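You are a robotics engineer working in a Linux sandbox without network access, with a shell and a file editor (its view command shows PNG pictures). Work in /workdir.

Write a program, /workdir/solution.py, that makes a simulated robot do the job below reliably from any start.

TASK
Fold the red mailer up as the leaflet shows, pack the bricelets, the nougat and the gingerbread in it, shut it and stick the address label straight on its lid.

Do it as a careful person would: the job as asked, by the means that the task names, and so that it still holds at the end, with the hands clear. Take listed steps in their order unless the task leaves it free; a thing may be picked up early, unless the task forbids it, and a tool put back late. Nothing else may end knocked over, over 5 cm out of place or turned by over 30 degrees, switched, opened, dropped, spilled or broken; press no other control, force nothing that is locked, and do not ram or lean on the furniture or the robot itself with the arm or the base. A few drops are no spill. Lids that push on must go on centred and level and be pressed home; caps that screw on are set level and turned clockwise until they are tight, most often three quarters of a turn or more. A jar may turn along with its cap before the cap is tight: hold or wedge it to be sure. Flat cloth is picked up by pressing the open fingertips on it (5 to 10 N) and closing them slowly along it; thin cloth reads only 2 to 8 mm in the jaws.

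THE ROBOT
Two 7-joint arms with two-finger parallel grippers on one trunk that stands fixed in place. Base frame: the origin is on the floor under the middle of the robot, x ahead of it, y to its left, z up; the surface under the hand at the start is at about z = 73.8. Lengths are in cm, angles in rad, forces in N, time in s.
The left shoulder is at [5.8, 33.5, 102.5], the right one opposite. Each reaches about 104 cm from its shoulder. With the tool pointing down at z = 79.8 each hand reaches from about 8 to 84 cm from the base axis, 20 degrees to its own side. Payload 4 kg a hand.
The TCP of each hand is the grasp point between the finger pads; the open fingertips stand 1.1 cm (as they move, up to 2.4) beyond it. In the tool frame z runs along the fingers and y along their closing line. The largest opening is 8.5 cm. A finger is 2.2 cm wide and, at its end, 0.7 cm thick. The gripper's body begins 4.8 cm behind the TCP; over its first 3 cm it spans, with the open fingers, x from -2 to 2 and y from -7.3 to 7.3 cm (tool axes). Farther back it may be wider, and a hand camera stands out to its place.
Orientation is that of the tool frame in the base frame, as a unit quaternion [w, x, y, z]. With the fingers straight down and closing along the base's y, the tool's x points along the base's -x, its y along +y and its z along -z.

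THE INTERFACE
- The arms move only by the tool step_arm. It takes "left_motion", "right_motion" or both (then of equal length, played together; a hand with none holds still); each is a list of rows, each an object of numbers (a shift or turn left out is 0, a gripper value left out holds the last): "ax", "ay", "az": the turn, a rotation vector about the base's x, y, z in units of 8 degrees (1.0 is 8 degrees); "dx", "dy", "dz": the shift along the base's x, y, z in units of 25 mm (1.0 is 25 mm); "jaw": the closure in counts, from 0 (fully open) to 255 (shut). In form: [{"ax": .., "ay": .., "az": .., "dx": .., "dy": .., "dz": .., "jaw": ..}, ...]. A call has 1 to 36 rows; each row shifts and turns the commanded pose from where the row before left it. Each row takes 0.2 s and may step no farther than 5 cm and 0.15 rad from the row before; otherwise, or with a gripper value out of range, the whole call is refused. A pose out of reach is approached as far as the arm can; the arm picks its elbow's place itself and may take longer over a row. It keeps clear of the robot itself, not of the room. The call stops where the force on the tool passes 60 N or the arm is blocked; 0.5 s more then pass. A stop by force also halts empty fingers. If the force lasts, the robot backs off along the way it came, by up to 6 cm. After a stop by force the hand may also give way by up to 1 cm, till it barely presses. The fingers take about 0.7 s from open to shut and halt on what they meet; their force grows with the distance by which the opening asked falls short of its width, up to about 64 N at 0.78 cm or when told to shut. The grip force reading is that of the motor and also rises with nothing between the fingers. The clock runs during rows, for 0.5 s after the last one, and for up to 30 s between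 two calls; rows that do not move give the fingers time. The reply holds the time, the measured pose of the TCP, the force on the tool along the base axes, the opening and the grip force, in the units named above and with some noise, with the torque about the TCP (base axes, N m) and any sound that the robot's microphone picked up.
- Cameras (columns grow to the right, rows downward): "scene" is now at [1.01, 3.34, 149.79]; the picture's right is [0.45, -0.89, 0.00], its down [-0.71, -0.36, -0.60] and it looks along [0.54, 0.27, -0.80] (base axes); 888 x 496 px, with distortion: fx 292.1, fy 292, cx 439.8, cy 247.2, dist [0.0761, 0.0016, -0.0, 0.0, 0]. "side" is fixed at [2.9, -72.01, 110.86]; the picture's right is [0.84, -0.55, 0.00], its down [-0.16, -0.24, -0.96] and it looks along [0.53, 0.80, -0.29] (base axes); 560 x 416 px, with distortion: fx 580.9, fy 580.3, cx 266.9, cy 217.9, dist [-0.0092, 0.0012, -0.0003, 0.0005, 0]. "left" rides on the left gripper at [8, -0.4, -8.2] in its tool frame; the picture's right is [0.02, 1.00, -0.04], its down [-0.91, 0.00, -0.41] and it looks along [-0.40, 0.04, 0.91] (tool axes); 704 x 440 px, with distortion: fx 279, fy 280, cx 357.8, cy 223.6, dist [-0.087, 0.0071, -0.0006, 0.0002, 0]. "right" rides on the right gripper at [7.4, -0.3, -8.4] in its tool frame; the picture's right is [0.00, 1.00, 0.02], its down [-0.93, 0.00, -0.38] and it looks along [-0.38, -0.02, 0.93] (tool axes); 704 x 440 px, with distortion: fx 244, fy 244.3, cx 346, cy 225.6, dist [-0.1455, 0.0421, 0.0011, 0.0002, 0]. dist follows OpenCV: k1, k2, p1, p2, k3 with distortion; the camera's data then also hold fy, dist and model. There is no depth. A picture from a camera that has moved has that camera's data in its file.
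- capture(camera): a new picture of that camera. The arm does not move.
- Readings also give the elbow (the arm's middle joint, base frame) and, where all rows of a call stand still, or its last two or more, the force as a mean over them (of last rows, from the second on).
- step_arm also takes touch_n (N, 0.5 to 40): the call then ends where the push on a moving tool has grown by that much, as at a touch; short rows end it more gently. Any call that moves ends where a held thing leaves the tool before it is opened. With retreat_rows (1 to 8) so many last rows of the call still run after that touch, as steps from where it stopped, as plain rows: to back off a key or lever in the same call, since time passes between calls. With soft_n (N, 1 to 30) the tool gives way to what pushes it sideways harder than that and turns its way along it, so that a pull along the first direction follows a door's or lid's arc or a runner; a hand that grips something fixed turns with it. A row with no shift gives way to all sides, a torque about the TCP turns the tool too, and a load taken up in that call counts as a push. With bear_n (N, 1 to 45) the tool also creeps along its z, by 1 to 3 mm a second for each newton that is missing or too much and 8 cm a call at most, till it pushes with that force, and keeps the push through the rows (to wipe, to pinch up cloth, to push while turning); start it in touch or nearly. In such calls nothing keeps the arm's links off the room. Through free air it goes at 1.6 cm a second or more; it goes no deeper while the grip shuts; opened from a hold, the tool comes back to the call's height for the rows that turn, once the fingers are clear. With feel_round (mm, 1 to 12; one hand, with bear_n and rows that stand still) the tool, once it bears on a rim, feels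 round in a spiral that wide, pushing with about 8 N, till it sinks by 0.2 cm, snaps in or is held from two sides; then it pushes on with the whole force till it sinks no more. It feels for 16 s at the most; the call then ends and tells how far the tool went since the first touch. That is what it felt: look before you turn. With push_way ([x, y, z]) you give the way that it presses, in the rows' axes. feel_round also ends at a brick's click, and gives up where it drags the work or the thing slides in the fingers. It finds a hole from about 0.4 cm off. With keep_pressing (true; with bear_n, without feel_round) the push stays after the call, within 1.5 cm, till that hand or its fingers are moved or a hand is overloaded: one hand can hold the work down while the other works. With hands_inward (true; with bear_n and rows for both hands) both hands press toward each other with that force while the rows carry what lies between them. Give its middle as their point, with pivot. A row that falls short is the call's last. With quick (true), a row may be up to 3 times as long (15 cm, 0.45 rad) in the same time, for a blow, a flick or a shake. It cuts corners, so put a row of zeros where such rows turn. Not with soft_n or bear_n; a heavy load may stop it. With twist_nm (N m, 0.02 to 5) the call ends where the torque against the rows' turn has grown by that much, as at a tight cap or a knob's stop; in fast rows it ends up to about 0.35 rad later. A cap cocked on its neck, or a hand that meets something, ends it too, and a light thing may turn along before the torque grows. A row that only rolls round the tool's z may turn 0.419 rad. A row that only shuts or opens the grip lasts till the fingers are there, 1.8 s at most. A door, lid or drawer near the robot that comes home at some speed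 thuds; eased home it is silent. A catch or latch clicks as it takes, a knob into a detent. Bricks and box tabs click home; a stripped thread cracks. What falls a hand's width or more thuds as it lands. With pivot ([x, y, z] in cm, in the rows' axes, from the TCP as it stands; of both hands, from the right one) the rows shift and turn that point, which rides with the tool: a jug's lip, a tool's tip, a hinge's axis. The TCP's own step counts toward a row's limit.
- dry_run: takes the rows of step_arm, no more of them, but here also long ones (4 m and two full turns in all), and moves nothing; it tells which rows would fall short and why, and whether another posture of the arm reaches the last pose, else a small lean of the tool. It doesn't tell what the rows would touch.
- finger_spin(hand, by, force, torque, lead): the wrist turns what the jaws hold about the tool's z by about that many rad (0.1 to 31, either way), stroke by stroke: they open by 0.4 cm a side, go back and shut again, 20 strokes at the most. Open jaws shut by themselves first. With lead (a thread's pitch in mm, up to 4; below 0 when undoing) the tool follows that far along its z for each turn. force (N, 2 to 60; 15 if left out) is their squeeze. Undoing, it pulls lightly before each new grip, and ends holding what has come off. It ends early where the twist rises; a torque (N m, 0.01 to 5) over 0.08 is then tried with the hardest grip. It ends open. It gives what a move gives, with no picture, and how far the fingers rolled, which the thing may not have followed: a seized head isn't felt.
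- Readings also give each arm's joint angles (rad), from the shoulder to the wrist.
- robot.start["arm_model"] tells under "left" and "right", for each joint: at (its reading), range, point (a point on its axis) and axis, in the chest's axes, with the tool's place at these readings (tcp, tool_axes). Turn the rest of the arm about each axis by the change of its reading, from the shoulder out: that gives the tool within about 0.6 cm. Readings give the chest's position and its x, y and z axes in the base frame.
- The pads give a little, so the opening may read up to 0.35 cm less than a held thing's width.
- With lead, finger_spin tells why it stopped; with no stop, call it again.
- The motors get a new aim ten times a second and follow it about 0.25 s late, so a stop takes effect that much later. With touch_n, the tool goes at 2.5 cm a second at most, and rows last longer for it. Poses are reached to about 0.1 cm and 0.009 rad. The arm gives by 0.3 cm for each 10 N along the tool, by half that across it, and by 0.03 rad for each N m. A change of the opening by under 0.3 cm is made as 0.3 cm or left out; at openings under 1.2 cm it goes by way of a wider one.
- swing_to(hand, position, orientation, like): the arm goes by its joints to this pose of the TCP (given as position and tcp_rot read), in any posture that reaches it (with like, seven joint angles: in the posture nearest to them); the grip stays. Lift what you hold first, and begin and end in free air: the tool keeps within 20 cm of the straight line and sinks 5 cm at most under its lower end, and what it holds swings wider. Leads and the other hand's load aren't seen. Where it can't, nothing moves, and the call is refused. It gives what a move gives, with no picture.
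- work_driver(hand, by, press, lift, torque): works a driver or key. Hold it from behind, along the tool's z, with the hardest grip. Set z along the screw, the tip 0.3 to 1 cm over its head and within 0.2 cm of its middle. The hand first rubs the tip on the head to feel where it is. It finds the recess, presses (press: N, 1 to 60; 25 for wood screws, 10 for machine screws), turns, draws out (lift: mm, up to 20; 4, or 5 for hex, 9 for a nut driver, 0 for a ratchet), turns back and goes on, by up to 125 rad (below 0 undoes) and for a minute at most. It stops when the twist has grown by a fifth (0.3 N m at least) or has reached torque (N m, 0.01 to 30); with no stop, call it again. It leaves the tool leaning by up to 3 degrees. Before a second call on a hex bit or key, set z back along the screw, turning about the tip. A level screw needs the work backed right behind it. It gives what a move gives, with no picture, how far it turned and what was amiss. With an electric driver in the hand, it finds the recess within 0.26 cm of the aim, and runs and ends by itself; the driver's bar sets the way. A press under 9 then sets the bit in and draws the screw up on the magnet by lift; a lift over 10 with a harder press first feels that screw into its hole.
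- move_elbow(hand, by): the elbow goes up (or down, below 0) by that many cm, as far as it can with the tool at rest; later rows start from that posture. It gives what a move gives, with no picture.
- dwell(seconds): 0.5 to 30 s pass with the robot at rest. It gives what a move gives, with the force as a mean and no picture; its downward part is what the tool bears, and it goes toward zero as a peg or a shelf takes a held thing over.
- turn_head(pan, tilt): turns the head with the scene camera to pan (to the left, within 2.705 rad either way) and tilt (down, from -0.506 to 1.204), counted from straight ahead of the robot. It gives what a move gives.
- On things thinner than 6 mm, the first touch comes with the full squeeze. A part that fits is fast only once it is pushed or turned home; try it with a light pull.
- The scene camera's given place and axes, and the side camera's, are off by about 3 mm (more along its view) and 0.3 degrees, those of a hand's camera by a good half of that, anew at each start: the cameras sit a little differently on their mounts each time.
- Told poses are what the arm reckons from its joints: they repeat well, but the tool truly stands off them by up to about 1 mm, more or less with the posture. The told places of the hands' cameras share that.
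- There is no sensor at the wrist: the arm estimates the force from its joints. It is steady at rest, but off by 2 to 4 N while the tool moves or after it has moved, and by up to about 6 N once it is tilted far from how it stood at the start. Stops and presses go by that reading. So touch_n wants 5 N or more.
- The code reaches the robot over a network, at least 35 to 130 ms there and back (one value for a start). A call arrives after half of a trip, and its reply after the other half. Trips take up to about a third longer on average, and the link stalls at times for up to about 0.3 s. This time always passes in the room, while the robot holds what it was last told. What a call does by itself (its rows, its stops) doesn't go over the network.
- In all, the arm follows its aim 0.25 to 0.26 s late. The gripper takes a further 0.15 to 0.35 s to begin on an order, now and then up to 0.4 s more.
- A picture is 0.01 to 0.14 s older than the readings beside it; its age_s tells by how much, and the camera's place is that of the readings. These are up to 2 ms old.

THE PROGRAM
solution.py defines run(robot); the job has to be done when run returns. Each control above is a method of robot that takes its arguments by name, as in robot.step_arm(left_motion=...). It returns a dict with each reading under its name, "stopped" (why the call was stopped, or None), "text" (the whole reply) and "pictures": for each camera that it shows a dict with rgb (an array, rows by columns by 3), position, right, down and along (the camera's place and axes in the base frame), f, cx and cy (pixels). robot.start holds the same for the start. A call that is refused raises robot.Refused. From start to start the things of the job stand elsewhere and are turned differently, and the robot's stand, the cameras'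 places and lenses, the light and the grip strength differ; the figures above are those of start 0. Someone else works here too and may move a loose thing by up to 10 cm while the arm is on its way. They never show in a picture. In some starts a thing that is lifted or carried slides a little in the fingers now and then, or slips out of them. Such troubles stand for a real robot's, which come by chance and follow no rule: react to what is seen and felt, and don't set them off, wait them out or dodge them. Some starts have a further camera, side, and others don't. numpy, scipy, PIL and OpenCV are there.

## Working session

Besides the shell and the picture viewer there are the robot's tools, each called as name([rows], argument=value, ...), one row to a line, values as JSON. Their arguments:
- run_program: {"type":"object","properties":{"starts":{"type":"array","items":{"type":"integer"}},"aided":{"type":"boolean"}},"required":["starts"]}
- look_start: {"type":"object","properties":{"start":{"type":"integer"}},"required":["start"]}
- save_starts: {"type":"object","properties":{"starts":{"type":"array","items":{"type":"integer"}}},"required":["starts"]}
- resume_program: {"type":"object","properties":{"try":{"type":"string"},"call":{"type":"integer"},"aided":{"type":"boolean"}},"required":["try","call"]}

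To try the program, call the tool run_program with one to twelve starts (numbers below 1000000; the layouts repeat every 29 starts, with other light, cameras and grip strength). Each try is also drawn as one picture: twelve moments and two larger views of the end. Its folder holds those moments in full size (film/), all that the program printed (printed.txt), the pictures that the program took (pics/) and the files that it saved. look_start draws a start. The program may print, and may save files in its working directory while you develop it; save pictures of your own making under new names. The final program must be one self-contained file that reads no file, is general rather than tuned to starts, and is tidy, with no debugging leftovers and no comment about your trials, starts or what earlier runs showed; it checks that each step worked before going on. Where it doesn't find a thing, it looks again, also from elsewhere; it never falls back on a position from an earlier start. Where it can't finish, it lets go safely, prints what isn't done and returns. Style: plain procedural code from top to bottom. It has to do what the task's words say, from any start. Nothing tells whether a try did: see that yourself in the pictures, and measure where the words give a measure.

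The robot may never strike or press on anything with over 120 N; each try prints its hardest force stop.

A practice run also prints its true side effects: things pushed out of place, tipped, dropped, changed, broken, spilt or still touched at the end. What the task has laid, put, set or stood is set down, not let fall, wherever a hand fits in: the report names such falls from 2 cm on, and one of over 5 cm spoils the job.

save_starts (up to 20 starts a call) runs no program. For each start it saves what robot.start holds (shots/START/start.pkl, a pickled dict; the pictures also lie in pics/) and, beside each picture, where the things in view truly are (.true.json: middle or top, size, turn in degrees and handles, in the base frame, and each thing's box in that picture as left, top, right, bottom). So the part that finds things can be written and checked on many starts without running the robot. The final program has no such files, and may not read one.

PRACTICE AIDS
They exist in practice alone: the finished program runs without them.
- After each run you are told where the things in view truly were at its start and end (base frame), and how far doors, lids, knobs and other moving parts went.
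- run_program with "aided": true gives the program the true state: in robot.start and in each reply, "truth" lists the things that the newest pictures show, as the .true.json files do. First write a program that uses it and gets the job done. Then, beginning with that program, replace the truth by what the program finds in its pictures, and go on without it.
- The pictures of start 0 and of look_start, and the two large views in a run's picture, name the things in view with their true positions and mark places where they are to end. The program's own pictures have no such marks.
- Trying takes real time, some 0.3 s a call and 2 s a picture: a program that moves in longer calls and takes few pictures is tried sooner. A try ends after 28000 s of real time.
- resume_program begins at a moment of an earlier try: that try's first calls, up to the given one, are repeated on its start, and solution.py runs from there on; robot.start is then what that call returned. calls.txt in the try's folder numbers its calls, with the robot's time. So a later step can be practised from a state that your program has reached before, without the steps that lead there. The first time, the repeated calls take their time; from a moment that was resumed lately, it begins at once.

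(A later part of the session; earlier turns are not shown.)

```bash
cd /workdir && cat src/b_vision.py src/c_find.py
```

```text
# ---------------------------------------------------------------- seeing

def robot_spheres():
    """Spheres (x, y, z, radius) that cover both arms."""
    spheres = []
    for side in SIDES:
        tcp, tool = pose(side)
        half, tip = gap(side) / 2, finger_length(gap(side))
        parts = [(0, 0, -7, 3.2), (0, 0, -11, 4.6), (-3.5, 0, -10.3, 3.5), (8.4, 0, -10, 3), (5, 0, -16, 6.3)]
        parts += [(0, 0, z, 5.3) for z in span(-16, -31, 4)]
        for k in (-1, 1):
            parts += [(0, k * (half + 0.6), tip - back, 1.5) for back in (0.8, 2, 3.2)]
            parts += [(0, k * (half + 1.6), tip - 5.2, 2.6), (0, k * (4 + half / 5), -6.3, 3.1)]
        spheres += [(*(tcp + tool @ part[:3]), part[3]) for part in np.array(parts)]
        elbow = vec(*state.readings[HAND[side] + "_elbow"])
        for end in (tcp - 31 * tool[:, 2], shoulder(side)):
            spheres += [(*point, 6) for point in np.linspace(elbow, end, 10)]
    return np.array(spheres)


def look(*cameras):
    """New pictures, each with its camera's name and the arms' places."""
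    views = []
    for camera in cameras:
        name = HAND.get(camera, camera)
        view = dict(state.robot.capture(camera=name)["pictures"][name])
        view.update(name=name, rgb=np.asarray(view["rgb"], np.float32), spheres=robot_spheres())
        views.append(view)
    return views


def camera_pose(view, mounts):
    """The camera's place and axes, corrected for how it sits on its mount."""
    error = vec(*[mounts.get((view["name"], k), 0) for k in range(6)])
    axes = unit([view["right"], view["down"], view["along"]]).T
    return vec(*view["position"]) + axes @ error[:3], axes @ cv2.Rodrigues(np.radians(error[3:]))[0]


def sample(view, image, points):
    """An image's values at points of the camera frame, and whether they lie inside the picture."""
    depth = np.maximum(points[..., 2], 1e-3)
    x, y = points[..., 0] / depth, points[..., 1] / depth
    k1, k2, p1, p2, k3 = view.get("dist", np.zeros(5))
    r = np.minimum(x * x + y * y, 9)
    gain = 1 + r * (k1 + r * (k2 + r * k3))
    column = view["cx"] + view["f"] * (x * gain + 2 * p1 * x * y + p2 * (r + 2 * x * x))
    line = view["cy"] + view.get("fy", view["f"]) * (y * gain + p1 * (r + 2 * y * y) + 2 * p2 * x * y)
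    inside = (r < 3) & (1 + r * (3 * k1 + r * (5 * k2 + r * 7 * k3)) > 0.2)
    inside &= (column > 1) & (column < image.shape[1] - 2) & (line > 1) & (line < image.shape[0] - 2)
    return map_coordinates(image, [line, column], order=1, mode="nearest"), inside


def hidden(view, points):
    """Whether an arm stands before these points of the camera frame."""
    eye, axes = camera_pose(view, state.mounts)
    centres, radii = (view["spheres"][:, :3] - eye) @ axes, view["spheres"][:, 3]
    tangents = (centres ** 2).sum(1) - radii ** 2
    along = unit(points) @ centres.T
    nearer = along - radii < np.linalg.norm(points, axis=-1, keepdims=True)
    return ((tangents > 4) & (along > 0) & (along ** 2 > tangents) & nearer).any(-1)


def seen_at(view, image, points):
    """An image's values at points of the base frame; zero where the camera cannot see them."""
    eye, axes = camera_pose(view, state.mounts)
    points = (points - eye) @ axes
    values, inside = sample(view, image, points)
    return values * (inside & ~hidden(view, points))


def edges_in(view, polygons, mounts):
    """The polygons' edges in the camera frame: starts, ends, and inward normals of their planes of sight."""
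    eye, axes = camera_pose(view, mounts)
    starts = (np.vstack(polygons) - eye) @ axes
    ends = (np.vstack([part for p in polygons for part in (p[1:], p[:1])]) - eye) @ axes
    middles = (np.repeat([p.mean(0) for p in polygons], [len(p) for p in polygons], 0) - eye) @ axes
    normals = unit(np.cross(starts, ends))
    return starts, ends, normals * np.sign((normals * middles).sum(1, keepdims=True))


def covered(points, polygons, normals):
    """Whether the lines of sight through these points meet one of the convex polygons."""
    within = normals @ points.T > 0
    return np.any([part.all(0) for part in np.split(within, np.cumsum([len(p) for p in polygons])[:-1])], 0)


def match_area(views, colour, shape, guesses, spread, reach):
    """Moves a shape until it covers most of its colour and least of anything else."""
    middle = np.vstack(shape(guesses[0])).mean(0)
    grid = np.stack(np.meshgrid(*[np.linspace(-reach, reach, 81)] * 2), -1).reshape(-1, 2)
    samples = []
    for view in views:
        eye, axes = camera_pose(view, state.mounts)
        centre = (middle - eye) @ axes
        points = centre + grid @ frame(centre, (1, 0.4, 0))[:, :2].T
        values, inside = sample(view, colour(view), points)
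        inside &= ~hidden(view, 1.5 * points)
        samples.append((points[inside], values[inside]))

    def worth(place, guess):
        polygons = shape(place)
        total = -sum(((place[key] - guess[key]) / spread[key]) ** 2 for key in spread)
        for view, (points, values) in zip(views, samples):
            total += values[covered(points, polygons, edges_in(view, polygons, state.mounts)[2])].sum()
        return total

    results = []
    for guess in sorted(guesses, key=lambda g: -worth(g, g))[:3]:
        place, best = guess, worth(guess, guess)
        for size in (1, 1, 0.5, 0.5, 0.25, 0.25, 0.12):
            for key in spread:
                for sign in (-1, 1):
                    while True:
                        trial = {**place, key: place[key] + sign * size * spread[key]}
                        value = worth(trial, guess)
                        if value <= best:
                            break
                        place, best = trial, value
        results.append((best, place))
    return max(results, key=lambda result: result[0])[1]


def outline_offsets(view, image, polygons, mounts, reach):
    """Points along a shape's outline (edge, part of it, outward direction), and how far outside them its colour ends."""
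    starts, ends, normals = edges_in(view, polygons, mounts)
    counts = np.ceil(np.linalg.norm(ends - starts, axis=1) / 0.7).astype(int)
    edge = np.repeat(np.arange(len(counts)), counts)
    part = np.concatenate([(np.arange(n) + 0.5) / n for n in counts])[:, None]
    points, outward = starts[edge] + part * (ends - starts)[edge], -normals[edge]
    free = covered(points - 0.4 * outward, polygons, normals) & sample(view, image, points)[1]
    for away in (0.1, 0.7):
        free &= ~covered(points + away * outward, polygons, normals) & ~hidden(view, points + away * outward)
    points, outward = points[free], outward[free]
    steps = span(-reach - 0.5, reach + 0.5, 0.05)
    profiles, inside = sample(view, image, points[:, None] + steps[:, None] * outward[:, None])
    falls = np.maximum(-gaussian_filter1d(profiles, 2, order=1), 0) * inside
    peaks = steps[np.argmax(falls / (1 + (steps / reach) ** 2), 1)]
    falls = falls * (abs(steps - peaks[:, None]) < 0.45)
    offsets = falls @ steps / (falls.sum(1) + 1e-9)
    return edge[free], part[free], outward, np.where(falls.sum(1) > 0.6, offsets, np.inf)


def match_outline(views, colour, shape, guess, spread, reaches=(1.5, 1.0, 0.6, 0.4)):
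    """Lays a shape's outline exactly on its colour's edges. 'fit' is the share of the outline found there."""
    images = [colour(view) for view in views]
    place, keys = dict(guess), list(spread)
    for reach in reaches:
        trials = [place] + [{**place, key: place[key] + 0.01 * spread[key]} for key in keys]
        shapes = [shape(trial) for trial in trials]
        slopes, offsets = [], []
        for view, image in zip(views, images):
            edge, part, outward, offset = outline_offsets(view, image, shapes[0], {**state.mounts, **place}, reach)
            edges = [edges_in(view, polygons, {**state.mounts, **trial}) for trial, polygons in zip(trials, shapes)]
            moved = np.array([((a + part * (b - a)) * outward).sum(1) for a, b in ((e[0][edge], e[1][edge]) for e in edges)])
            slopes.append(100 * (moved[1:] - moved[0]).T)
            offsets.append(offset)
        slopes, offsets = np.vstack(slopes), np.concatenate(offsets)
        count = len(offsets)
        slopes, offsets = slopes[np.isfinite(offsets)], offsets[np.isfinite(offsets)]
        strayed = vec(*[(place[key] - guess[key]) / spread[key] for key in keys])
        change = np.zeros(len(keys))
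        for _ in range(6):
            weights = 10 / (1 + ((offsets - slopes @ change) / (0.6 * reach)) ** 2) ** 2
            change = np.linalg.solve((slopes.T * weights) @ slopes + np.eye(len(keys)), (slopes.T * weights) @ offsets - strayed)
        place.update({key: place[key] + step * spread[key] for key, step in zip(keys, change)})
        place["fit"] = (abs(offsets - slopes @ change) < 0.3).sum() / max(count, 20)
    return place


def placed(place, points):
    return np.asarray(points, float) @ turn(UP, place["yaw"]).T + vec(place["x"], place["y"], place["z"])


def shifted(place, shift, **changes):
    return {**place, **dict(zip("xyz", placed(place, shift))), **changes}


def apart(a, b):
    return np.hypot(a["x"] - b["x"], a["y"] - b["y"])


def rectangle(place):
    u, v = place["length"] / 2, place["width"] / 2
    return [placed(place, [(-u, -v, 0), (u, -v, 0), (u, v, 0), (-u, v, 0)])]


def level(z):
    """A half-centimetre grid of points over the table, at height z."""
    return np.stack(np.meshgrid(span(15, 95, 0.5), span(-70, 70, 0.5), [z]), -1)[:, :, 0]


def densest(points, values, size):
    """The point of such a grid with the highest values round it."""
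    x, y, z = points.reshape(-1, 3)[np.argmax(cv2.GaussianBlur(values.astype(np.float32), (0, 0), 2 * size))]
    return {"x": x, "y": y, "z": z}


def ratio(a, b, middle, width):
    """From -1 to 1 as a / b passes the middle value."""
    return np.clip(np.log((a + 3) / (b + 3) / middle) / width, -1, 1)


def channels(view):
    return cv2.split(cv2.GaussianBlur(view["rgb"], (0, 0), 0.6))


def red(view):
    r, g, _ = channels(view)
    return ratio(r, g, 1.66, 0.25)


def green(view):
    r, g, b = channels(view)
    return np.minimum(ratio(g, r, 1.1, 0.15), ratio(g, b, 1.0, 0.1))


def blue(view):
    r, g, b = channels(view)
    return np.minimum(ratio(b, r, 1.2, 0.3), ratio(b, g, 1.02, 0.15))


def pale_at(place):
    """The colour of a pale rectangle: nearer in brightness to its inside than to what lies round it."""
    def pale(view):
        _, g, b = channels(view)
        corners = rectangle(place)[0]
        rim = np.vstack([np.linspace(a, b, 20) for a, b in zip(corners, np.roll(corners, 1, 0))]) - corners.mean(0)
        inner = seen_at(view, g + b, corners.mean(0) + 0.7 * rim)
        outer = seen_at(view, g + b, corners.mean(0) + rim + 3 * unit(rim))
        inner, outer = np.percentile(inner, 80) + 1, np.percentile(outer, 80) + 1
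        return ratio(g + b, max(inner, 1.2 * outer) + outer, 0.5, 0.12)
    return pale


# ---------------------------------------------------------------- the mailer's shape

def across(*rows):
    """A symmetric outline from its right half."""
    return list(rows) + [(-u, v) for u, v in reversed(rows)]


def mailer_panels():
    """Each panel of the flat blank: the panel it hangs on, a point and the axis of its crease, its outline."""
    panels = {
        "floor": (None, (0, 0), X, across((9.3, -5.85), (9.3, 5.85))),
        "front": ("floor", (0, -5.85), -X, across((9.07, -12.95), (9.07, -5.85))),
        "back": ("floor", (0, 5.85), X, across((9.07, 5.85), (9.07, 13.05))),
        "lid": ("back", (0, 13.05), X, across((8.5, 13.05), (8.5, 24.45))),
        "tuck": ("lid", (0, 24.45), X, across((8.05, 24.45), (8, 29.3), (7.45, 30.6), (6.1, 31.15))),
    }
    ear = [(9.07, 6.1), (14.45, 6.2), (14.45, 11.25), (11.9, 12.7), (9.07, 12.85)]
    wing = [(8.5, 13.3), (10.3, 13.65), (12.55, 15.15), (14.8, 18), (14.8, 21.7), (8.5, 24.1)]
    for side in SIDES:
        for name, parent, u, outline in (
                ("front ear", "front", 9.07, [(u, -v) for u, v in ear]),
                ("back ear", "back", 9.07, ear),
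                ("wing", "lid", 8.5, wing),
                ("outer", "floor", 9.3, [(9.3, -5.85), (16.5, -5.85), (16.5, 5.85), (9.3, 5.85)]),
                ("top", ("outer", side), 16.5, [(16.5, -5.6), (17, -5.6), (17, 5.6), (16.5, 5.6)]),
                ("inner", ("top", side), 17, [(17, -5.6), (24, -5.25), (24, 5.25), (17, 5.6)])):
            panels[name, side] = (parent, (side * u, 0), -side * Y, [(side * a, b) for a, b in outline])
    return {name: (parent, vec(*point, CARD / 2), axis, np.array([(*p, CARD / 2) for p in outline]))
            for name, (parent, point, axis, outline) in panels.items()}


PANELS = mailer_panels()


def mailer(place):
    """The panels' outlines in the base frame, for a place and the creases' angles."""
    poses = {None: (turn(UP, place["yaw"]), vec(place["x"], place["y"], place["z"]))}
    polygons = []
    for name, (parent, point, axis, outline) in PANELS.items():
        axes, origin = poses[parent]
        folded = axes @ turn(axis, place.get(name, 0))
        poses[name] = folded, origin + (axes - folded) @ point
        polygons.append(outline @ folded.T + poses[name][1])
    return polygons


# ---------------------------------------------------------------- finding things

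CARTONS = {"bricelets": (12.5, 5.2), "nougat": (11.5, 4.0), "gingerbread": (10.0, 5.5)}
COLOURS = {"nougat": green, "gingerbread": blue}
CARTON_HEIGHT = 1.6
FEEDER_HEIGHT = 7.5
BAND = 1.7


def local(place, points):
    """Base-frame points in a place's own frame."""
    return (np.asarray(points) - placed(place, (0, 0, 0))) @ turn(UP, place["yaw"])


def on_table(points):
    """Whether points lie over the table's free part, in front of the leaflet."""
    points = local(state.edge, points)
    return (abs(points[..., 0]) < 54) & (points[..., 1] > 0) & (points[..., 1] < 44 + 6 * (abs(points[..., 0]) > 28))


def paleness(view, points):
    """How much brighter than the table round it each grid point is."""
    _, g, b = channels(view)
    bright = seen_at(view, (g + b) / 2, points)
    usable = on_table(points) & (bright > 0) & (seen_at(view, red(view), points) < -0.5)
    weight = usable.astype(np.float32)
    for _ in range(3):
        table = cv2.GaussianBlur(bright * weight, (0, 0), 16) / (cv2.GaussianBlur(weight, (0, 0), 16) + 1e-6) + 1
        weight = (usable & (abs(bright / table - 1) < 0.2)).astype(np.float32)
    return np.where(usable, bright / table - 1, 0)


def find_blank(view):
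    points = level(state.table)
    spot = densest(points, np.maximum(seen_at(view, red(view), points), 0), 9)
    guesses = [{**spot, "x": spot["x"] + 5 * sin(yaw), "y": spot["y"] - 5 * cos(yaw), "yaw": yaw, **dict.fromkeys(PANELS, 0)}
               for yaw in range(-270, 90, 15)]
    spread = {"x": 3, "y": 3, "yaw": 10}
    return match_outline([view], red, mailer, match_area([view], red, mailer, guesses, spread, 40), {**spread, "z": 1})


def find_edge(view, blank):
    """The table's front edge: the first long line before the mailer where the picture turns darker."""
    depths = span(8, 30, 0.25)
    grid = np.stack(np.meshgrid(-depths, span(-50, 50, 1), [0]), -1)[:, :, 0][..., [1, 0, 2]]
    image = sum(channels(view)) * (red(view) < -0.3)
    yaws = span(-105, -75, 0.5)
    falls = []
    for yaw in yaws:
        bright = seen_at(view, image, placed({**blank, "yaw": yaw}, grid))
        seen = (bright[:, :-3] > 0) & (bright[:, 3:] > 0)
        falls.append((ratio(bright[:, :-3], bright[:, 3:], 1, 0.2) * seen).sum(0) / (seen.sum(0) + 10))
    falls = np.array(falls)
    first = np.argmax(falls.max(0) > min(0.4, 0.85 * falls.max()))
    best, depth = np.unravel_index(np.argmax(falls[:, first:first + 8]), falls[:, first:first + 8].shape)
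    x, y, z = placed({**blank, "yaw": yaws[best]}, (0, 0.6 - depths[first + depth], 0))
    return {"x": x, "y": y, "z": z, "yaw": yaws[best], "fit": 1.8 * falls.max()}


def spot_carton(name, view):
    """A carton's rough place from one picture."""
    points = level(state.table + CARTON_HEIGHT)
    length, width = CARTONS[name]
    colour = COLOURS.get(name)
    values = seen_at(view, colour(view), points) if colour else 3 * paleness(view, points)
    away = np.linalg.norm(local(state.label, points)[..., :2] - (0, 3), axis=-1) > 16
    guess = {**densest(points, np.clip(values, 0, 1) * on_table(points) * away, 2.5), "length": length, "width": width}
    colour = colour or pale_at({**guess, "yaw": 0, "length": 6, "width": 6})
    guesses = [{**guess, "yaw": yaw} for yaw in range(0, 180, 15)]
    return measure_carton(name, view, match_area([view], colour, rectangle, guesses, {"x": 2, "y": 2, "yaw": 10}, 12))


def measure_carton(name, view, guess):
    colour = COLOURS.get(name) or pale_at(guess)
    place = match_outline([view], colour, rectangle, guess, {"x": 1, "y": 1, "yaw": 10, "length": 0.8, "width": 0.4})
    a, b, c, d = rectangle(place)[0]
    filled = (seen_at(view, colour(view), np.linspace(np.linspace(a, b, 25), np.linspace(d, c, 25), 15)) > 0).mean()
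    sized = np.allclose((place["length"], place["width"]), CARTONS[name], rtol=0.1, atol=1.2)
    return {**place, "fit": place["fit"] * (filled > 0.3) * sized}


def spot_label(view):
    """The label's white part, found with the red band and the dark feeder behind it."""
    points = level(state.table + FEEDER_HEIGHT)
    pale = np.clip(paleness(view, points), -0.5, 0.5).astype(np.float32)
    redness = (seen_at(view, red(view), points) > 0).astype(np.float32)
    offsets = np.stack(np.meshgrid(span(-12, 12, 0.5), span(-12, 12, 0.5), [0]), -1)[:, :, 0]
    results = []
    for yaw in range(-180, 1, 6):
        u, v, _ = np.moveaxis(offsets @ turn(UP, yaw), -1, 0)
        white, band, feeder = [1.0 * ((abs(u) < 5) & (v > a) & (v < b)) for a, b in ((-3.7, 3.7), (3.7, 5.5), (5.5, 10))]
        scores = cv2.filter2D(pale, -1, white - feeder) + cv2.filter2D(redness, -1, 2 * band - feeder)
        results.append((scores.max(), yaw, *points.reshape(-1, 3)[np.argmax(scores)]))
    _, yaw, x, y, z = max(results)
    return measure_label([view], {"x": x, "y": y, "z": z, "yaw": yaw, "length": 10, "width": 9.1 - BAND})


def measure_label(views, guess):
    spread = {"x": 2, "y": 2, "yaw": 20}
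    place = match_area(views, pale_at(guess), rectangle, [guess], spread, 12)
    return match_outline(views, pale_at(place), rectangle, place, {**spread, "z": 0.05, "length": 0.2, "width": 0.2})
```

```bash
cd /workdir && cat src/d_prep.py src/e_cartons.py
```

```text
def locate(creases=None, hands=(), others=({},)):
    """Measures the mailer's place and these creases' angles anew; others are states that it may be in as well."""
    spread = {"x": 1.5, "y": 1.5, "yaw": 4, **(creases or {})}
    guesses = [{**box, "x": box["x"] + dx, "y": box["y"] + dy}
               for box in ({**state.box, **other} for other in others) for dx in (0, -6, 6) for dy in (0, -6, 6)]
    for cameras, least in ((hands, 0.6), (SIDES, 0.4)):
        views = look("scene", *cameras)
        place = match_outline(views, red, mailer, match_area(views, red, mailer, guesses, spread, 36), spread)
        if place["fit"] > least:
            moved = apart(place, state.box) + abs(place["yaw"] - state.box["yaw"]) / 6
            state.box = place
            work_at(place)
            return moved
    raise Trouble("the mailer is not seen as it should be")


# ---------------------------------------------------------------- getting ready

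def go_home():
    move({side: [home(side)] for side in SIDES})


def look_round(find, what):
    """Looks for a thing with the head's camera, then with the head turned, then with the hands' cameras."""
    for pan, camera in ((0, "scene"), (0.35, "scene"), (-0.35, "scene"), (0, LEFT), (0, RIGHT)):
        if pan:
            read(state.robot.turn_head(pan=pan, tilt=1.0))
        view = look(camera)[0]
        if pan:
            read(state.robot.turn_head(pan=0, tilt=1.0))
        place = find(view)
        if place["fit"] > 0.6:
            return place
    raise Trouble(f"the {what} is not in sight")


def calibrate():
    """Feels the table's height and finds, on the flat blank, how the cameras sit on their mounts."""
    for _ in range(3):
        state.box = look_round(find_blank, "mailer")
        x, y, z = placed(state.box, (0, 5, 0))
        work_at({"x": min(x, 58), "y": y, "z": z, "yaw": -90})
        views = []
        for u, v, height, camera in ((14, -3, 27, 180), (12, 0, 17, 90), (13, 6, 24, 0)):
            move({side: [at((side * u, v, height), down(side * camera), OPEN)] for side in SIDES})
            views += look(*SIDES)
        side = LEFT if y > 0 else RIGHT
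        work_at(state.box)
        move({side: [at((side * 2, 0, 12), down(0), OPEN)], -side: [home(-side)]})
        go(side, at((side * 2, 0, 3), down(0), OPEN))
        touched = go(side, at((side * 2, 0, -2.5), down(0), OPEN), step=0.2, touch_n=8)
        height = state.origin[2] + fingertips(side)[2] - CARD
        go(side, here(side, (0, 0, 12)), home(side))
        if touched and locate() < 0.3:
            spread = {(name, k): size * error for name, size in (("scene", 1), ("left", 0.6), ("right", 0.6))
                      for k, error in enumerate((0.3, 0.3, 0.8, 0.3, 0.3, 0.3))}
            guess = {**state.box, "z": height, **dict.fromkeys(spread, 0)}
            place = match_outline(views + look("scene"), red, mailer, guess, {"x": 3, "y": 3, "yaw": 10, **spread},
                                  (2.5, 1.5, 1.0, 0.6, 0.4))
            if place["fit"] > 0.7:
                state.mounts = {key: place.pop(key) for key in spread}
                state.box, state.table = place, height
                return
    raise Trouble("the flat mailer could not be measured")


def survey():
    read(state.robot.turn_head(pan=0, tilt=1.0))
    state.aim = {side: (*pose(side), OPEN) for side in SIDES}
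    for side in sorted(SIDES, key=lambda s: abs(pose(s)[0][1])):
        swing_home(side)
    calibrate()
    state.edge = look_round(lambda view: find_edge(view, state.box), "table's edge")
    state.label = look_round(spot_label, "label")
    state.cartons = {name: look_round(lambda view: spot_carton(name, view), name) for name in CARTONS}


def choose_places():
    """Where to start the fold over the table's edge and where to go on: clear of the feeder, midway between the arms."""
    edge = state.edge
    feeder = local(edge, placed(state.label, [(u, v, 0) for u in (-6, 6) for v in (-2, 10.6)]))[:, 0].max()
    cartons = min(local(edge, rectangle(carton)[0])[:, 0].min() for carton in state.cartons.values())
    middle, depth, _ = local(edge, (53, 0, 0))
    u = max(feeder + 29.5, np.clip(cartons - 26.5, middle - 6, middle))
    state.overhang = dict(zip("xyz", placed(edge, (u, 8.5, 0))), yaw=edge["yaw"])
    state.bench = dict(zip("xyz", placed(edge, (u, max(depth, 10), 0))), yaw=-90)


def next_push(box):
    """Where the next push takes the blank toward the table's edge, and the point and outward direction that each hand pushes at."""
    u, v, _ = local(state.overhang, placed(box, (0, 0, 0)))
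    yaw = wrap(box["yaw"] - state.overhang["yaw"])
    spots = {side: (vec(side * 15.9, 5.85, 0), Y) for side in SIDES}
    if v > 1 and abs(yaw) < 3 * v:
        u, v, yaw = u + v * sin(yaw / 2), 0, 0
    elif v > 1 and yaw > 0:
        u, v = u + v * sin(yaw) / cos(yaw), 0
    elif abs(yaw) > 4:
        spots = {side: (vec(side * 14.45, -7.6 if side * yaw > 0 else 9.6, 0), side * X) for side in SIDES}
        pivot = np.clip(np.clip(u / sin(yaw), *(v - vec(6.5, -1)) / (1 - cos(yaw))), -4, 16)
        u, v, yaw = u - pivot * sin(yaw), v - pivot * (1 - cos(yaw)), 0
    else:
        return None, None
    return dict(zip("xyz", placed(state.overhang, (u, v, 0))), yaw=state.overhang["yaw"] + yaw), spots


def way_to(goal, start):
    """Places on the arc from one place to another."""
    yaw, shift = wrap(goal["yaw"] - start["yaw"]) + 1e-6, local(start, placed(goal, (0, 0, 0)))
    return [dict(zip("xyz", placed(start, turn(UP, (f - 1) * yaw / 2) @ shift * sin(f * yaw / 2) / sin(yaw / 2))),
                 yaw=start["yaw"] + f * yaw) for f in span(0, 1, 0.1)]


def distance_to(polygons):
    """A function that tells how near a rectangle comes to these polygons, seen from above."""
    free = np.ones((400, 400), np.uint8)
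    for polygon in polygons:
        cv2.fillConvexPoly(free, np.round(2 * polygon[:, :2] + (100, 200)).astype(np.int32), 0)
    distances = cv2.distanceTransform(free, cv2.DIST_L2, 5) / 2

    def distance(place):
        corners = rectangle(place)[0][:, :2]
        cells = np.round(2 * np.linspace(corners, np.roll(corners, 1, 0), 12) + (100, 200)).astype(int).clip(0, 399)
        return distances[cells[..., 1], cells[..., 0]].min()
    return distance


def make_room():
    """Sets aside the cartons that lie on the blank or in its way."""
    choose_places()
    way = [state.box]
    while goal := next_push(way[-1])[0]:
        way += way_to(goal, way[-1])
    way += way_to(state.overhang, way[-1])
    swept = [panel for place in way for panel in mailer(place)]
    flaps = {"length": 49, "width": 12}
    swept += [rectangle({**place, "length": 36, "width": 20})[0] for place in way]
    swept += rectangle({**state.overhang, **flaps, "width": 34})
    swept += [rectangle({**place, **flaps})[0] for place in way_to(state.bench, state.overhang)]
    from_mailer = distance_to(swept)
    for name in CARTONS:
        for _ in range(4):
            carton = state.cartons[name]
            if from_mailer(carton) > 1:
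                break
            from_others = distance_to_others(name)
            spots = [{**carton, "x": carton["x"] + dx, "y": carton["y"] + dy, "yaw": yaw, "cost": np.hypot(dx, dy) + cost}
                     for dx in range(-12, 30, 2) for dy in range(-24, 1, 2) for yaw, cost in ((carton["yaw"], 0), (0, 5))]
            spots = (spot for spot in sorted(spots, key=lambda s: s["cost"])
                     if from_mailer(spot) > 3 and from_others(spot) > 3.5 and on_table(rectangle(spot)[0] - 4 * X).all())
            spot = next(spots, None)
            if spot is None:
                break
            set_aside(name, spot)


# ---------------------------------------------------------------- the cartons

GRIP_HEIGHT = 0.45


def over_carton(carton, height, opening, back=0.0):
    """The right hand with its jaws across a carton and its fingertips at that height over the table."""
    yaw = wrap(carton["yaw"], 180)
    tool = frame(-UP, (cos(yaw), sin(yaw), 0))
    tcp = vec(carton["x"], carton["y"], state.table + height + finger_length(min(carton["width"], opening)))
    return tcp - back * tool[:, 0], tool, opening


def holding():
    return grip_force(RIGHT) > 0.5


def find_again(name):
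    go(RIGHT, home(RIGHT))
    state.cartons[name] = look_round(lambda view: spot_carton(name, view), name)


def distance_to_others(name):
    return distance_to([rectangle(carton)[0] for other, carton in state.cartons.items() if other != name])


def push_clear(name, distance):
    """Pushes a carton lengthwise off or away from its neighbours."""
    carton, from_mailer = state.cartons[name], distance_to(mailer(state.box))

    def room(way):
        finger = shifted(carton, (-way * (carton["length"] / 2 + 1.8), 0, 0), length=2.2, width=2.7)
        goal = shifted(carton, (way * 9, 0, 0))
        free = distance(finger) > 0 and on_table(rectangle(goal)[0]).all() and min(from_mailer(finger), from_mailer(goal)) > 2
        return free, distance({**goal, "length": 2.2, "width": carton["width"] + 4})

    way = max(SIDES, key=room)
    first, last = [shifted(carton, (way * (u - carton["length"] / 2), 0, 0)) for u in (-1.8, 7.9)]
    go(RIGHT, over_carton(first, 8, 0), over_carton(first, 3.5, 0))
    if not go(RIGHT, over_carton(first, 0.5, 0), touch_n=8):
        go(RIGHT, over_carton(last, 0.5, 0), step=0.8)
    go(RIGHT, here(RIGHT, (0, 0, 9)))
    find_again(name)


def gauge(name, carton):
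    """Nudges a carton to and fro between the jaws: its play there tells its width better than its edges do."""
    opening, offsets = carton["width"] + 0.7, []
    go(RIGHT, here(RIGHT, opening=opening))
    for way in SIDES:
        go(RIGHT, over_carton(shifted(carton, (0, 0.85 * way, 0)), GRIP_HEIGHT, opening), step=0.4)
        seen = measure_carton(name, look(RIGHT)[0], shifted(carton, (0, 0.5 * way, 0)))
        offsets.append(local(seen, pose(RIGHT)[0])[1])
    play = np.clip(offsets[1] - offsets[0], 0.55, 0.9)
    state.widths[name] = max(gap(RIGHT) - play, state.widths.get(name, 0))
    return shifted(carton, (0, 0.85 - play / 2, 0), width=state.widths[name])


def squeeze(carton):
    """Shuts the jaws just enough to hold a soft carton, in one short step from rest; a little more once they prove stiff."""
    for opening in carton["width"] - vec(0.32, 0.54, 0.76) - np.interp(state.borne, [7, 13], [0, 0.09]):
        go(RIGHT, over_carton(carton, GRIP_HEIGHT, opening + 0.5))
        go(RIGHT, here(RIGHT, opening=opening))
        if grip_force(RIGHT) > 1.2:
            break
    state.borne = max(state.borne, grip_force(RIGHT))
    return opening


def pick(name):
    """Takes a carton gently by its long sides and lifts it a little."""
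    for _ in range(7):
        carton = state.cartons[name]
        go(RIGHT, over_carton(carton, 11, OPEN, 6))
        seen = spot_carton(name, look(RIGHT)[0])
        if seen["fit"] < 0.6:
            find_again(name)
            continue
        state.cartons[name] = seen
        if apart(seen, carton) > 2:
            continue
        opening, distance = seen["width"] + 1.4, distance_to_others(name)
        if distance({**seen, "length": 2.2, "width": opening + 2}) == 0:
            push_clear(name, distance)
            continue
        go(RIGHT, over_carton(seen, 3.5, opening))
        again = measure_carton(name, look(RIGHT)[0], seen)
        if again["fit"] > 0.4 and apart(again, seen) < 0.7 and not go(RIGHT, over_carton(seen, GRIP_HEIGHT, opening), touch_n=8):
            seen = gauge(name, seen)
            go(RIGHT, over_carton(seen, 3, squeeze(seen)), step=1.5)
            if holding():
                return seen
        go(RIGHT, here(RIGHT, opening=opening))
        go(RIGHT, here(RIGHT, (0, 0, 9)))
    raise Trouble(f"the {name} could not be picked up")


def set_aside(name, spot):
    spot = {**spot, "width": pick(name)["width"]}
    grip = state.aim[RIGHT][2]
    go(RIGHT, over_carton(spot, 3, grip), step=2.5)
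    if holding():
        go(RIGHT, over_carton(spot, 0.5, grip), touch_n=10)
    go(RIGHT, here(RIGHT, opening=spot["width"] + 1.4))
    go(RIGHT, here(RIGHT, (0, 0, 6)))
    find_again(name)


def pile(layers):
    return CARD + 1.65 * layers


def lay_in(width, layer):
    """Carries the held carton over the side wall and sets it down in the box, whose walls the knuckles only just pass."""
    tool, steep, grip = down(-90, 0, -0.08), down(-90, 0, -0.25), state.aim[RIGHT][2]
    v, height = ((0.75, 2.15), (0.35, 2.7), (0.1, 4.3))[layer]
    entry = vec(0, 1.45, height + 1.65)
    for waypoint in (at((18, -2, 9.5), tool, grip), at((0, -2, 9.5), tool, grip), at((0, 1.2, 6.5), steep, grip)):
        if holding():
            go(RIGHT, waypoint)
    if holding():
        for shift in (0, 0.4, -0.4):
            touched = go(RIGHT, at(entry + shift * Y, steep, grip), at((0, v + shift, height), tool, grip), touch_n=12)
            if not touched or fingertips(RIGHT)[2] < height + 0.6 or shift < 0:
                break
            go(RIGHT, at((0, 1.2, 6.5), steep, grip))
        go(RIGHT, here(RIGHT, opening=width + 0.35))
        go(RIGHT, here(RIGHT, (0, 0, max(0, pile(layer + 1) + 0.7 - fingertips(RIGHT)[2]))), step=0.5)
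    go(RIGHT, here(RIGHT, opening=2.5))
    if fingertips(RIGHT)[0] < 9:
        go(RIGHT, at((0, 0, 6.5), tool, 2.5), at((0, -2, 12), tool, 2.5), step=2)
    go(RIGHT, at((6, -2, 12), tool, OPEN))


def inside(name, top):
    """Whether the right hand's camera sees a carton's colour in the box."""
    view = look(RIGHT)[0]
    colour = COLOURS[name](view) if name in COLOURS else -red(view)
    grid = np.stack(np.meshgrid(span(-7, 7, 0.25), span(-4, 4, 0.25), [top]), -1)
    return (seen_at(view, colour, placed(state.box, grid)) > 0).mean() > 0.04


def pack(name):
    """Lays a carton on the pile in the middle of the box, where the wings and the tuck pass it."""
    layer = len(CARTONS) - len(state.cartons)
    for _ in range(5):
        width = pick(name)["width"]
        u, v, _ = fingertips(RIGHT)
        go(RIGHT, here(RIGHT, (max(0, 29 - u) * (v > 0), 0, 0)), at((27, -2, 3.5), down(-90), state.aim[RIGHT][2]))
        locate(OPEN_BOX)
        lay_in(width, layer)
        packed = inside(name, pile(layer + 1))
        go(RIGHT, here(RIGHT, (20, 0, 0)))
        if not packed:
            find_again(name)
        if packed or apart(state.cartons[name], state.box) < 7:
            del state.cartons[name]
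            return
    raise Trouble(f"the {name} kept slipping")
```

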